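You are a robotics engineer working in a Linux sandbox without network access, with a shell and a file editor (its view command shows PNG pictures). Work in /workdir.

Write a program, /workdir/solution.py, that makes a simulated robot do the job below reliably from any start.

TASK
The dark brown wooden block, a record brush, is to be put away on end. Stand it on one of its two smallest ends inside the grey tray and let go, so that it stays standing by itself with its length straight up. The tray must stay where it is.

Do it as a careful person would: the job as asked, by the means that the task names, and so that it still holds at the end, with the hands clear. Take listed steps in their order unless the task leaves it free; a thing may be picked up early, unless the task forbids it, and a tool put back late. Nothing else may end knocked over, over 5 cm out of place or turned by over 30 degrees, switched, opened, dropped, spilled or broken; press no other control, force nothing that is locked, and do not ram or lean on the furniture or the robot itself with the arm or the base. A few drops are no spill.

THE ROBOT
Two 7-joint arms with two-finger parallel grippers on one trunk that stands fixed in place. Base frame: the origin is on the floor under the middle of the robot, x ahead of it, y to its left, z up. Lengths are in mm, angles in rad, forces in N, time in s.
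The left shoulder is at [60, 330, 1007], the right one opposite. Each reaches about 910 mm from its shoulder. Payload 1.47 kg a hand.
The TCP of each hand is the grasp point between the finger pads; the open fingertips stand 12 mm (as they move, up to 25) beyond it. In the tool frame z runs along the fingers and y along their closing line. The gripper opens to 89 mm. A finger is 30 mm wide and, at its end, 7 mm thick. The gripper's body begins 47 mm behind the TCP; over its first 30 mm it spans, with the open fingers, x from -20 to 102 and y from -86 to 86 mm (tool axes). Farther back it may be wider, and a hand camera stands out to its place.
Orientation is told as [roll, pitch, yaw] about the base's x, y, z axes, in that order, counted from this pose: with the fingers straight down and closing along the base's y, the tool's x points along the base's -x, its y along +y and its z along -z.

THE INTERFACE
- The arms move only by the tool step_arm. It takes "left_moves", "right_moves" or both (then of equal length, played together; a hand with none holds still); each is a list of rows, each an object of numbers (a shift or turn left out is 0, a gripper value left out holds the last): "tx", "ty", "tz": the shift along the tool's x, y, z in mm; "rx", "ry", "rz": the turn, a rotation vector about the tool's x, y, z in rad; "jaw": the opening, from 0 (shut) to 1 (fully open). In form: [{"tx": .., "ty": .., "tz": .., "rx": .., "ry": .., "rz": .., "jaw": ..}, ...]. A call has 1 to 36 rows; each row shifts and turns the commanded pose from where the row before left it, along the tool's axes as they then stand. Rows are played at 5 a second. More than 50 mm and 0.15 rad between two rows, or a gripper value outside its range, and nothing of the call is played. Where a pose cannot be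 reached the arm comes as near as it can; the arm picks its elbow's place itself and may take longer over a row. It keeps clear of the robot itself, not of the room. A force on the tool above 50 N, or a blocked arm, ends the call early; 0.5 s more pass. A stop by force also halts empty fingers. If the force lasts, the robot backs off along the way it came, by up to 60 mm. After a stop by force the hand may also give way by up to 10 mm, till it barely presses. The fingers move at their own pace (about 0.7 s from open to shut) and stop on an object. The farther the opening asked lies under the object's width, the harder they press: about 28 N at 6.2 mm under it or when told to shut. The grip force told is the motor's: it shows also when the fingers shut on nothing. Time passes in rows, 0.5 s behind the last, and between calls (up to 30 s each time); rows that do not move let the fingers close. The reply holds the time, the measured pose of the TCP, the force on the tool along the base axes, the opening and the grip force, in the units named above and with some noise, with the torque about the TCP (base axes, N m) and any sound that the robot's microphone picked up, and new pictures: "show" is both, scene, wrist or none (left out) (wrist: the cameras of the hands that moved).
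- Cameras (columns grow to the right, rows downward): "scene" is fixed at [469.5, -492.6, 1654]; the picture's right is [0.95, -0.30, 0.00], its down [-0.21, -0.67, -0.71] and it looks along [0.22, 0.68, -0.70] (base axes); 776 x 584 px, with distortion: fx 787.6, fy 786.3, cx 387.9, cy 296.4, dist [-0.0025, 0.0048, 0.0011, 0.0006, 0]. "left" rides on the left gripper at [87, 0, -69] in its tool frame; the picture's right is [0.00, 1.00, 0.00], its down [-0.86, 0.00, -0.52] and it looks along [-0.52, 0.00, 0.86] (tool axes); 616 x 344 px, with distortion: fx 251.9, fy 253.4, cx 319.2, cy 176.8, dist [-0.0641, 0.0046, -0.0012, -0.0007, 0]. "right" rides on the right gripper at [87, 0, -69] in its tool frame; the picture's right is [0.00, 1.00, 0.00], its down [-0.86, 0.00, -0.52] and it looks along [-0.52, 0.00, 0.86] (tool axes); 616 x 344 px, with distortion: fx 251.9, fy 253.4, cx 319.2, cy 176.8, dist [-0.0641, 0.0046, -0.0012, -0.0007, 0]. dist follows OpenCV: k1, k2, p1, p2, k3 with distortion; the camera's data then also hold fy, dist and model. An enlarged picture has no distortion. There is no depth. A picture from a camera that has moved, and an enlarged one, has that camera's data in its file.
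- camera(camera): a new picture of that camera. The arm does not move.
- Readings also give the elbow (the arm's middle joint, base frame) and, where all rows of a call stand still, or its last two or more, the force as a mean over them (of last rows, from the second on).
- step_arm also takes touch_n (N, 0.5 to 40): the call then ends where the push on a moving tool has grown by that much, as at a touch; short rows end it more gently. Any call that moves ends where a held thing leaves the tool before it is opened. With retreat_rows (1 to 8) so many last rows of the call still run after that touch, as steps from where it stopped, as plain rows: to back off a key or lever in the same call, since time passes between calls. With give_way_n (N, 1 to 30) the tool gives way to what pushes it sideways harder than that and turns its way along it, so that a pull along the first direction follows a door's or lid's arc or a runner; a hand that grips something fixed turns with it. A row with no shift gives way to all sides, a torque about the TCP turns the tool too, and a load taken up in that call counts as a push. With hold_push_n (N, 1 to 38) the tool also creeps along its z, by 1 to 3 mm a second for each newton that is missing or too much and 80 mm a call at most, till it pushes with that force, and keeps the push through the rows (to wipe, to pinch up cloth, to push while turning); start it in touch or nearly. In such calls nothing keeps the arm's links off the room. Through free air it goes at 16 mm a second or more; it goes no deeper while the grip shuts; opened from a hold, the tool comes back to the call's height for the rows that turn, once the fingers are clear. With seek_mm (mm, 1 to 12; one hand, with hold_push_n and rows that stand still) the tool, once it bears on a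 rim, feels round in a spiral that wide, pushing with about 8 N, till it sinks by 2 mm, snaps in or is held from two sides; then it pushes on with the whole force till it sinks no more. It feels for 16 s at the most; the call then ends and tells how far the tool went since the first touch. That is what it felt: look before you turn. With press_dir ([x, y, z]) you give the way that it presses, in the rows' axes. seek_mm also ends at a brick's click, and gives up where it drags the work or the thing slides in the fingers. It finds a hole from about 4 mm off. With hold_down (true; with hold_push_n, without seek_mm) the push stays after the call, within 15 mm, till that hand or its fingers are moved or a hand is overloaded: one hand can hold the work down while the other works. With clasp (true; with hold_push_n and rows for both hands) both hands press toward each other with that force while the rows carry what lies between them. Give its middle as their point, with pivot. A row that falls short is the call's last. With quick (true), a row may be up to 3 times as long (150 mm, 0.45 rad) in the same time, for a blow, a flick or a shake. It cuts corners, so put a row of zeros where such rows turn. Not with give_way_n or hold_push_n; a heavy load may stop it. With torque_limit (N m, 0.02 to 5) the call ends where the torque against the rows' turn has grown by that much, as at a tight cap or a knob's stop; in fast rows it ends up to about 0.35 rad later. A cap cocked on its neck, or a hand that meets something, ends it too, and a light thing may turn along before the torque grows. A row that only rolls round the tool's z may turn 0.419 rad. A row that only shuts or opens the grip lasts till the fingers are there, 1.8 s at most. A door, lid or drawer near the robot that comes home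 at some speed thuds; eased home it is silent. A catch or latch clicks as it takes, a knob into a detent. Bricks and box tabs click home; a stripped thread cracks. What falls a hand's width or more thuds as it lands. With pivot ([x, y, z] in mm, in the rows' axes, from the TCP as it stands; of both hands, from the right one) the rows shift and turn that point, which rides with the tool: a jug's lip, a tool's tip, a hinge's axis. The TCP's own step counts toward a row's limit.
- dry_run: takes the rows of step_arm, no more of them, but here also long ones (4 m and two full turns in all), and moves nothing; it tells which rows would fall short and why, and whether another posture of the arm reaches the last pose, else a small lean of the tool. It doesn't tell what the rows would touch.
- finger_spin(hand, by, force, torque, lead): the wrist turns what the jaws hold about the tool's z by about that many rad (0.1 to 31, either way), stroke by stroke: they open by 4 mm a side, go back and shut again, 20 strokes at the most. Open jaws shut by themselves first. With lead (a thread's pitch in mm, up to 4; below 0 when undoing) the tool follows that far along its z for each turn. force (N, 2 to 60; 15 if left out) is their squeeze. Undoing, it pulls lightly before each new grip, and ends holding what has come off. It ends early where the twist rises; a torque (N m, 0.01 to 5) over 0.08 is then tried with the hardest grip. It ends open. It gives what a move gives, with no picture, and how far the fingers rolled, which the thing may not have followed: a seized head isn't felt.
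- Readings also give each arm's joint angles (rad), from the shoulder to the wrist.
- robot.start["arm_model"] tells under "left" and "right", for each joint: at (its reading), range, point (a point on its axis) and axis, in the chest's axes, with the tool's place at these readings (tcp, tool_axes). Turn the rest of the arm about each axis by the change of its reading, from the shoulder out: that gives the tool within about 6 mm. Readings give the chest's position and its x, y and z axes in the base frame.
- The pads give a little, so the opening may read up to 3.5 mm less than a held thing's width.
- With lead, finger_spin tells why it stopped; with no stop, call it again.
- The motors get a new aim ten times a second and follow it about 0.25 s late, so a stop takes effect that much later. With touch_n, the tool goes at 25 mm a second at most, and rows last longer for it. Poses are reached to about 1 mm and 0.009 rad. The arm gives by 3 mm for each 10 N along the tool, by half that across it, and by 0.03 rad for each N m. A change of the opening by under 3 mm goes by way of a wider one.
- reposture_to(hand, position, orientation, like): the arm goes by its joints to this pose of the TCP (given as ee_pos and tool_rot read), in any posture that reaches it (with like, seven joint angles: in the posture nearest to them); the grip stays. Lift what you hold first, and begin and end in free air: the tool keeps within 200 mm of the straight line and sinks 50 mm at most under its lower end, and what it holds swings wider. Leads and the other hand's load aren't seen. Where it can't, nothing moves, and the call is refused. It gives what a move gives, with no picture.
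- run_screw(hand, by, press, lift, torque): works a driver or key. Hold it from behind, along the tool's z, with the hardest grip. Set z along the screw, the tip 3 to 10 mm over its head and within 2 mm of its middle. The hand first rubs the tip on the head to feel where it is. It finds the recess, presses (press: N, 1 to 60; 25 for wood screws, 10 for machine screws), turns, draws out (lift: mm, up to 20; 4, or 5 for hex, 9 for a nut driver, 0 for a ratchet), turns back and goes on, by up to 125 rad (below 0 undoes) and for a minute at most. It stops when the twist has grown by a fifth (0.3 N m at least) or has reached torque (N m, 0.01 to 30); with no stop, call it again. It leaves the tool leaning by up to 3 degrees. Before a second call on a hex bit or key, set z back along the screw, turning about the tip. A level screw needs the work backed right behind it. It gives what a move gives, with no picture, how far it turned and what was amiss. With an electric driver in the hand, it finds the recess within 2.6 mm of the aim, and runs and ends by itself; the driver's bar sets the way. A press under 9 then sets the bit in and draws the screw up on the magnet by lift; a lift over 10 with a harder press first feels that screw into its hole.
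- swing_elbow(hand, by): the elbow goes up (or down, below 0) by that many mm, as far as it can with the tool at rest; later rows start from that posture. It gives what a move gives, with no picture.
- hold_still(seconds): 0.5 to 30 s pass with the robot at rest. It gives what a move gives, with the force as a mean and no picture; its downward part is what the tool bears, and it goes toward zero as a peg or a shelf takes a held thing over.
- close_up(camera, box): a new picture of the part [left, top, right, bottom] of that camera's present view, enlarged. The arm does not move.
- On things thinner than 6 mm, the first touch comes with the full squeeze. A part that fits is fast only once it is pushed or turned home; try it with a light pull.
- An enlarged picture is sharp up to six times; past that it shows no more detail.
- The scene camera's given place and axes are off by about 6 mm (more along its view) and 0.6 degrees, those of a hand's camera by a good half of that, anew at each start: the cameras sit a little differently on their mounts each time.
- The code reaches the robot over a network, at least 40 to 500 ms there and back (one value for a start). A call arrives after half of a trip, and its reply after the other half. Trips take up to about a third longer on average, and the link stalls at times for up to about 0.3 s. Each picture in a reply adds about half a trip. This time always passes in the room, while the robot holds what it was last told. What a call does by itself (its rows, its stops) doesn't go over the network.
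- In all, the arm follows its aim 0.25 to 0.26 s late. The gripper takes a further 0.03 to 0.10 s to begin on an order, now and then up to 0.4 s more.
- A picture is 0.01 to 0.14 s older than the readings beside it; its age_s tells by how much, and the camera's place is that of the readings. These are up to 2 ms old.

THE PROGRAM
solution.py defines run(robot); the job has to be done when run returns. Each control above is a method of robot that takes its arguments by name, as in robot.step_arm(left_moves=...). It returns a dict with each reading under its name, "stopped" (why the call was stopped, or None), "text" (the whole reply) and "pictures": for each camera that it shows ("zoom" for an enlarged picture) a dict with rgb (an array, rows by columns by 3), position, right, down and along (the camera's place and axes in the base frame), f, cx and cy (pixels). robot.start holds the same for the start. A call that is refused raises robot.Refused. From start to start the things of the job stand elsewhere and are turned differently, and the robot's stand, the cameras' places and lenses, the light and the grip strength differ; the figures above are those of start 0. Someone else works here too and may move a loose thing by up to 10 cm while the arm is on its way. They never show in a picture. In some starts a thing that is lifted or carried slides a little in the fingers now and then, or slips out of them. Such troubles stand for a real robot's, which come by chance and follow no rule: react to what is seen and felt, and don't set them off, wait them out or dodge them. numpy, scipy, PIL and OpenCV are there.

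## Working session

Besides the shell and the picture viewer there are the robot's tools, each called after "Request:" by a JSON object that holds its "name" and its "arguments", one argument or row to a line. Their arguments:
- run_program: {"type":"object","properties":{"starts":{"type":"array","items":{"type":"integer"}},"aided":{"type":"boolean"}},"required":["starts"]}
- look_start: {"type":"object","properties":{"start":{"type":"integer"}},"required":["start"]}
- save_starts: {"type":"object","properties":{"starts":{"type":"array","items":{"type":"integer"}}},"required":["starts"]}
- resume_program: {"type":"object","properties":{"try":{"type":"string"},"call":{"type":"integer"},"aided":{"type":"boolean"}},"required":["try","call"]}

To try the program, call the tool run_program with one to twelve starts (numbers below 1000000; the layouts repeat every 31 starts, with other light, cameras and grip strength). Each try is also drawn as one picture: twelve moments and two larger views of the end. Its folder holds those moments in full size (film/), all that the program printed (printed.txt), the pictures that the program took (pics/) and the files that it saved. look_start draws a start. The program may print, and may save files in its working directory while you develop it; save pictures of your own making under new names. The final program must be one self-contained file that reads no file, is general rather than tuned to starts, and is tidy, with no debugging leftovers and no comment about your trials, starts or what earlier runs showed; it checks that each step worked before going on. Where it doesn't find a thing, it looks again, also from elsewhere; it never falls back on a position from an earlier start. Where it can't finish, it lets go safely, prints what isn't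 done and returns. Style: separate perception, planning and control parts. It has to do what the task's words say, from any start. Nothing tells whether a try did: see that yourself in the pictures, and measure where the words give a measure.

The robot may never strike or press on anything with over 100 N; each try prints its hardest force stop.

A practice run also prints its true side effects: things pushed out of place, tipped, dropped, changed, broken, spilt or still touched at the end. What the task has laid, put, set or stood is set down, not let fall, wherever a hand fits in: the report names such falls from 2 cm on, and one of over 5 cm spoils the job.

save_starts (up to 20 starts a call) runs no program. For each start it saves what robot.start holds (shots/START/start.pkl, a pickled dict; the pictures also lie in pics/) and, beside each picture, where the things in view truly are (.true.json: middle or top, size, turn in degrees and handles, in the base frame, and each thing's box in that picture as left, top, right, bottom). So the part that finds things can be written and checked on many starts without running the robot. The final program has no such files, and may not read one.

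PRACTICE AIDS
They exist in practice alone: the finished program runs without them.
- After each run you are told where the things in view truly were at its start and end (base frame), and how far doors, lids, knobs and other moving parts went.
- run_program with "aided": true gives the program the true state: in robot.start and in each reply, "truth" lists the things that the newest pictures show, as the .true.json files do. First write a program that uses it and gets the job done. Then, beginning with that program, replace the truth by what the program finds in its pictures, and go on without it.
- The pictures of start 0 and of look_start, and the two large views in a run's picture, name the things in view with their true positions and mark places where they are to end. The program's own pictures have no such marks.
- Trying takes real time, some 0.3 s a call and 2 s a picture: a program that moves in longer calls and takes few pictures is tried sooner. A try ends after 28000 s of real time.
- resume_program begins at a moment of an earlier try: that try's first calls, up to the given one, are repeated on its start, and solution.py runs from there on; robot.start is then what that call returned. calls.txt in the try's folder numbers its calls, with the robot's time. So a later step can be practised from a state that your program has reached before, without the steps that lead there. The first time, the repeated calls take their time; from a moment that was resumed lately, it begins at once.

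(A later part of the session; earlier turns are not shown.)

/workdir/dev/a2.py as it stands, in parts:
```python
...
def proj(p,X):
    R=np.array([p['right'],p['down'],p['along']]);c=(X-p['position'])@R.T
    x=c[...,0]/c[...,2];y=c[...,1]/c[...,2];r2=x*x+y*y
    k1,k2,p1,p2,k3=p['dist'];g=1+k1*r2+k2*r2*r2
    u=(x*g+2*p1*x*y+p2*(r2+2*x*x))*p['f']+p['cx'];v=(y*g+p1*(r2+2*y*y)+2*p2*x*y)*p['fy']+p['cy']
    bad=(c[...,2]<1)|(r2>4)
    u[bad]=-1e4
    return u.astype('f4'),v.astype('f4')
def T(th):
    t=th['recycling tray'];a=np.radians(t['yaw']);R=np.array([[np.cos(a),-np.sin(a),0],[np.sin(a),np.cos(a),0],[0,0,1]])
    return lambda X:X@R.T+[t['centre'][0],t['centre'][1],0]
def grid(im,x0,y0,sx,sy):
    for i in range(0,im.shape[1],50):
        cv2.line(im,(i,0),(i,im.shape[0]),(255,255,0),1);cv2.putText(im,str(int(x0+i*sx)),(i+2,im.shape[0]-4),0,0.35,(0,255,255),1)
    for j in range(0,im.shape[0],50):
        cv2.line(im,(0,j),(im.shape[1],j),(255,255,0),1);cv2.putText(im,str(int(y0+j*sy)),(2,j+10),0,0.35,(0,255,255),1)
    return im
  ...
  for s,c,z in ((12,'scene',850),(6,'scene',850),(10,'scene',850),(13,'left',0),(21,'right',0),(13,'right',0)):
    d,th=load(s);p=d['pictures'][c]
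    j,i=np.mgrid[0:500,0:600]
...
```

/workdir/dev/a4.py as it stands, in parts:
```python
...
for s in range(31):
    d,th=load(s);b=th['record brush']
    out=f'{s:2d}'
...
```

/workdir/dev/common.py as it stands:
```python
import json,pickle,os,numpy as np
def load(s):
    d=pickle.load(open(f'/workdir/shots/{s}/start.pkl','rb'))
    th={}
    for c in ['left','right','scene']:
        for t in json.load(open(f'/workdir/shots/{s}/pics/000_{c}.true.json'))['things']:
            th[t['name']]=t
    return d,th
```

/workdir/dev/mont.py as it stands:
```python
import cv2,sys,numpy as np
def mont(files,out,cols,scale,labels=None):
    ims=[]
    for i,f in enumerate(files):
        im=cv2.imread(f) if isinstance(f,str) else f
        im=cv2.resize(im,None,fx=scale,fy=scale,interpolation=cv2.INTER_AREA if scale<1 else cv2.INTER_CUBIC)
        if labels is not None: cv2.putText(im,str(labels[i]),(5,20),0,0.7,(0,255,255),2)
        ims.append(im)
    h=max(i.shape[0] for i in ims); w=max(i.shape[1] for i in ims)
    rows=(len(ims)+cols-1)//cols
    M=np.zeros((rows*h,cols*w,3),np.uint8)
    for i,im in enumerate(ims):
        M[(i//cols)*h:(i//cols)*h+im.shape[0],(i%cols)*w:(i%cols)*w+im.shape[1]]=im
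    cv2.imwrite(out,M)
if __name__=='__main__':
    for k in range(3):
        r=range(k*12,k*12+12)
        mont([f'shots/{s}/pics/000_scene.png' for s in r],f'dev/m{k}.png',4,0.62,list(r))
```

View /workdir/dev/m4.png

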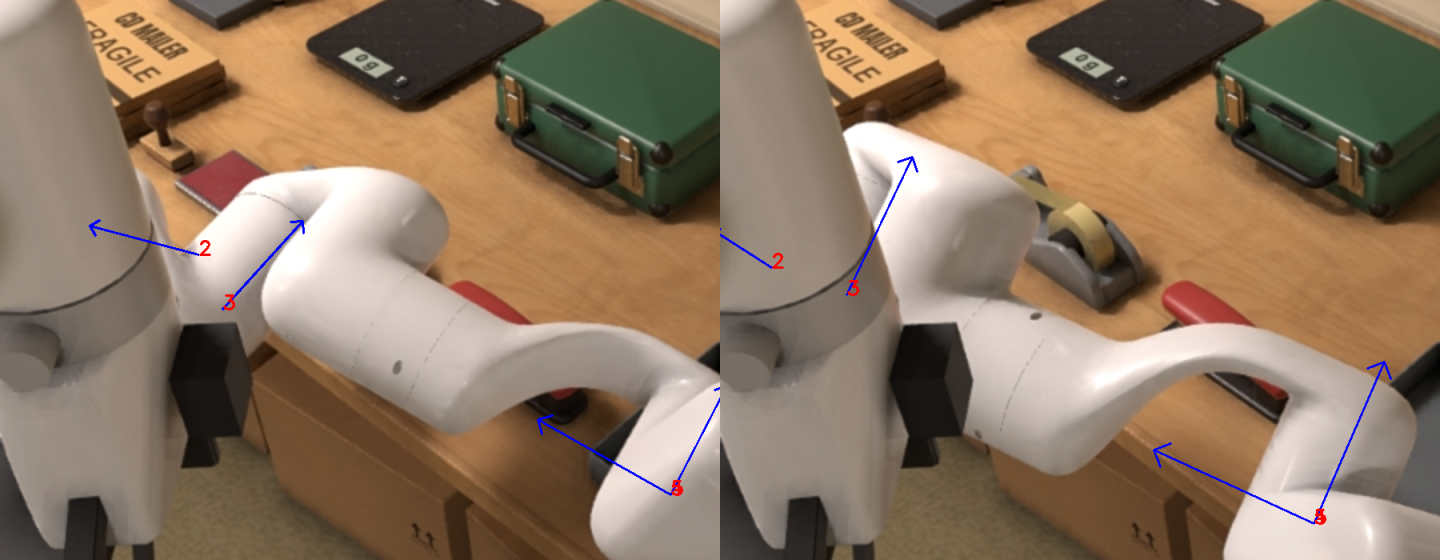

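```bash
cd /workdir/dev; cat > a7.py <<'E'
from a2 import *
def boxmask(p,c,size,yaw,shr):
    a=np.radians(yaw);R=np.array([[np.cos(a),-np.sin(a),0],[np.sin(a),np.cos(a),0],[0,0,1]])
    X=np.array([[i,j,k] for i in(-1,1) for j in(-1,1) for k in(-1,1)])*(np.array(size)/2-shr)@R.T+c
    u,v=proj(p,X);m=np.zeros(p['rgb'].shape[:2],'u1');cv2.fillConvexPoly(m,cv2.convexHull(np.c_[u,v].astype('i4')),1);return m>0
def feat(rgb):
    f=np.log(cv2.GaussianBlur(rgb.astype('f4'),(0,0),0.8)+4);return np.dstack([f[...,0]-f[...,1],f[...,2]-f[...,1],f.mean(2)])
import matplotlib; matplotlib.use('Agg'); import matplotlib.pyplot as plt
fig,ax=plt.subplots(2,3,figsize=(18,10))
D=[]
for s in range(40):
    d,th=load(s)
    for c in('scene','left','right'):
        p=d['pictures'][c];F=feat(p['rgb']);b=th['record brush'];t=th['recycling tray']
        tm=boxmask(p,t['centre'],t['size'],t['yaw'],np.array([15,15,10]))
        dm=boxmask(p,T(th)(np.array([50,-150,850.])),[300,300,1],t['yaw'],0)&(F[...,0]>0.15)
        if dm.sum()<50: continue
        desk=np.median(F[dm],0);D.append(desk)
        bm=boxmask(p,b['centre'],b['size'],b['yaw'],10)
        row=0 if c=='scene' else 1
        fm=np.zeros_like(bm)
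        if row: fm[250:290,195:210]=1
        for m,col in((dm,'orange'),(tm,'b'),(bm,'r'),(fm,'k')):
            if m.sum()<5: continue
            x=F[m][np.random.randint(m.sum(),size=40)]-desk
            ax[row,0].plot(x[:,0],x[:,1],'.',c=col,ms=2);ax[row,1].plot(x[:,0],x[:,2],'.',c=col,ms=2);ax[row,2].plot(x[:,1],x[:,2],'.',c=col,ms=2)
for a in ax.flat:a.grid()
D=np.array(D);print(D.min(0),D.max(0),D.mean(0),D.std(0))
plt.tight_layout();plt.savefig('m4.png',dpi=80)
E
python3 a7.py
```

```text
Traceback (most recent call last):
  File "/workdir/dev/a7.py", line 8, in <module>
    import matplotlib; matplotlib.use('Agg'); import matplotlib.pyplot as plt
    ^^^^^^^^^^^^^^^^^
ModuleNotFoundError: No module named 'matplotlib'
```

View /workdir/dev/m4.png

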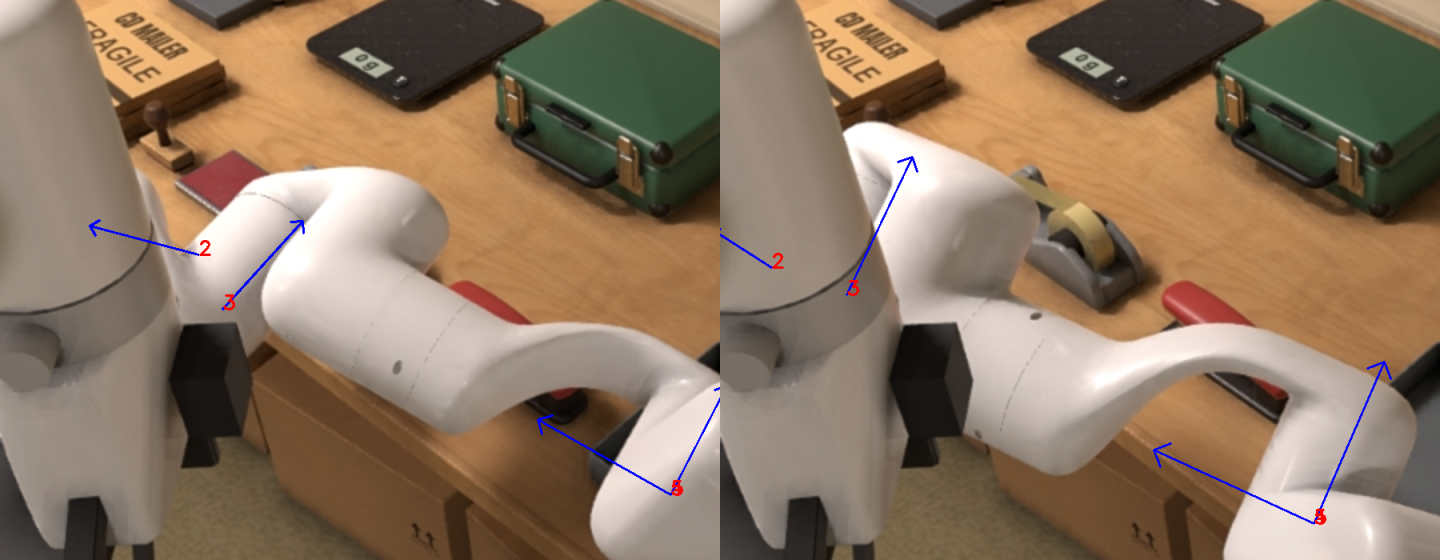

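```bash
cd /workdir/dev; python3 - <<'E'
s=open('a7.py').read()
s=s.replace("import matplotlib; matplotlib.use('Agg'); import matplotlib.pyplot as plt\nfig,ax=plt.subplots(2,3,figsize=(18,10))\n","""
RG=[(-0.8,0.6),(-0.6,1.0),(-2.4,0.6)]
PAIRS=[(0,1),(0,2),(1,2)]
ax=[[np.full((420,520,3),255,'u1') for _ in range(3)] for _ in range(2)]
px=lambda v,k,n:((v-RG[k][0])/(RG[k][1]-RG[k][0])*n).astype(int).clip(0,n-1)
def plot(row,x,col):
    for a,(i,j) in zip(ax[row],PAIRS):
        a[419-px(x[:,j],j,420),px(x[:,i],i,520)]=dict(orange=(0,150,255),b=(255,0,0),r=(0,0,200),k=(0,0,0))[col]
""")
s=s[:s.index("            ax[row,0].plot")]+"""            plot(row,x,col)
D=np.array(D);print(D.min(0),D.max(0),D.mean(0),D.std(0))
for r in ax:
    for a,(i,j) in zip(r,PAIRS):
        for v in np.arange(-2.4,1.01,0.2):
            if RG[i][0]<v<RG[i][1]: cv2.putText(a,f'{v:.1f}',(int(px(np.array(v),i,520))-10,415),0,.35,(0,100,0))
            if RG[j][0]<v<RG[j][1]: cv2.putText(a,f'{v:.1f}',(0,423-int(px(np.array(v),j,420))),0,.35,(0,100,0))
mont(ax[0]+ax[1],'m4.png',3,1)
"""
open('a7.py','w').write(s)
E
python3 a7.py
```

```text
[ 0.1602068 -0.5428169  2.6393774] [ 0.44447684 -0.19314098  4.93234   ] [ 0.2958079  -0.43830076  4.427594  ] [0.03844294 0.0440796  0.23025799]
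```

View /workdir/dev/m4.png

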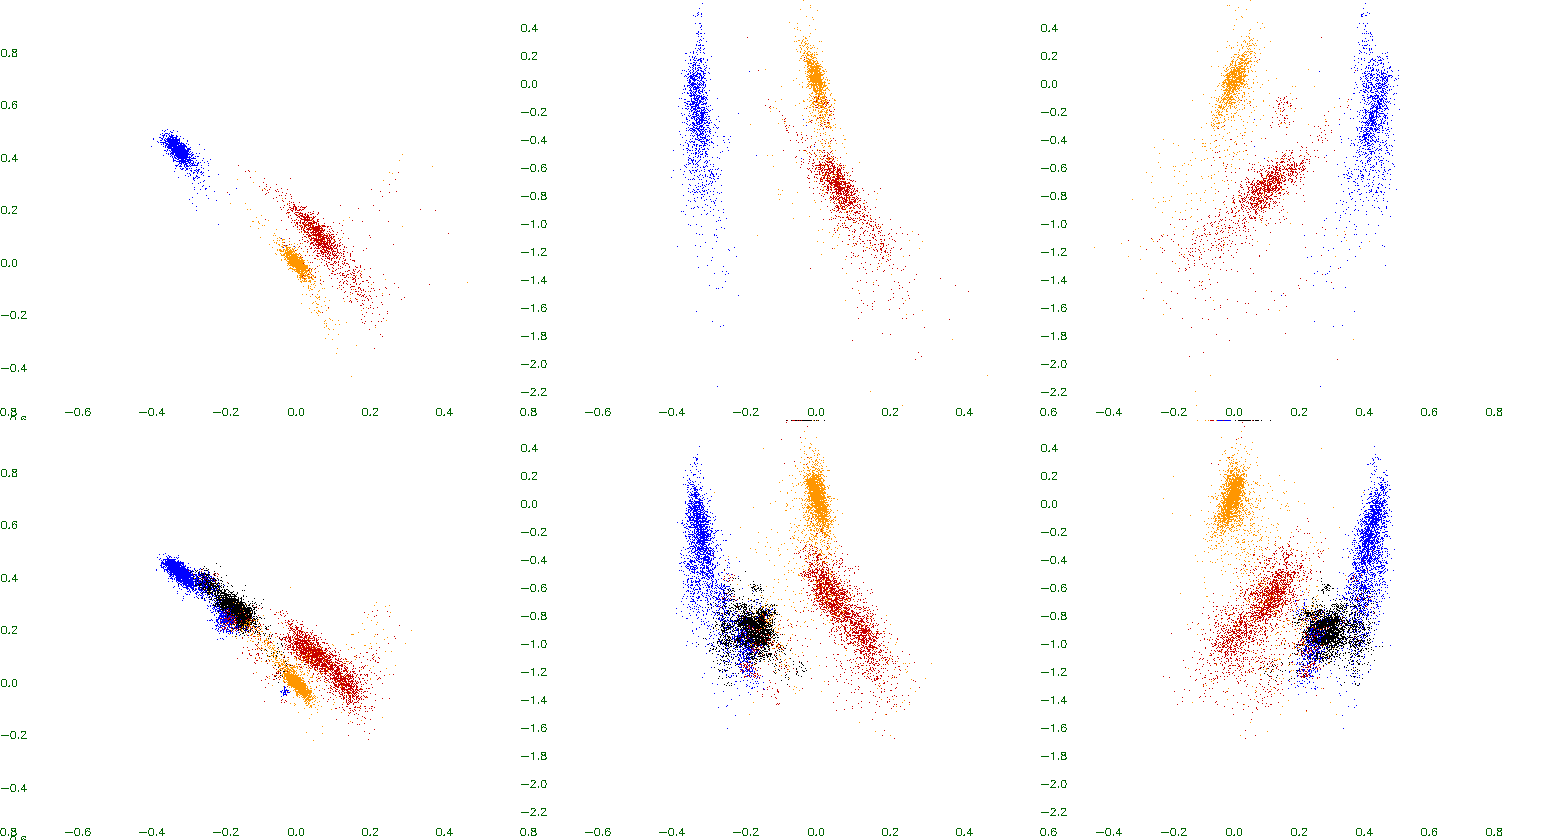

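```bash
cd /workdir/dev; cat > a8.py <<'E'
from a2 import *
def maps(rgb):
    f=np.log(cv2.GaussianBlur(rgb.astype('f4'),(0,0),0.7)+4);a=f[...,0]-f[...,1];b=f[...,2]-f[...,1];l=f.mean(2)
    w=(a>0.19)&(a<0.45)&(b<-0.28)&(b>-0.65)
    w&=l>=np.percentile(l[w],50)
    a=a-np.median(a[w]);b=b-np.median(b[w]);l=l-np.median(l[w])
    red=1.35*a+b;grey=b-a
    st=lambda x,lo,hi:np.clip((x-lo)/(hi-lo),0,1)
    brush=st(red,.05,.13)*st(red,.5,.4)*st(l,-.15,-.4)*st(a,-.17,-.1)
    tray=st(grey,.5,.62)*st(np.abs(red),.2,.12)*st(l,.6,.4)
    desk=st(np.abs(red+.03),.14,.08)*st(grey,.25,.15)
    return (np.dstack([tray,desk*.6,brush])*255).astype('u1')
ims=[]
for s,c in ((0,'scene'),(7,'scene'),(17,'scene'),(5,'left'),(21,'right'),(25,'right')):
    ims.append(maps(load(s)[0]['pictures'][c]['rgb']))
M=np.zeros((584+344,776*3,3),'u1')
for i in range(3): M[:584,776*i:776*i+776]=ims[i];M[584:,776*i:776*i+616]=ims[3+i]
mont([M],'m4.png',1,.75)
E
python3 a8.py
```

```text
(no output)
```

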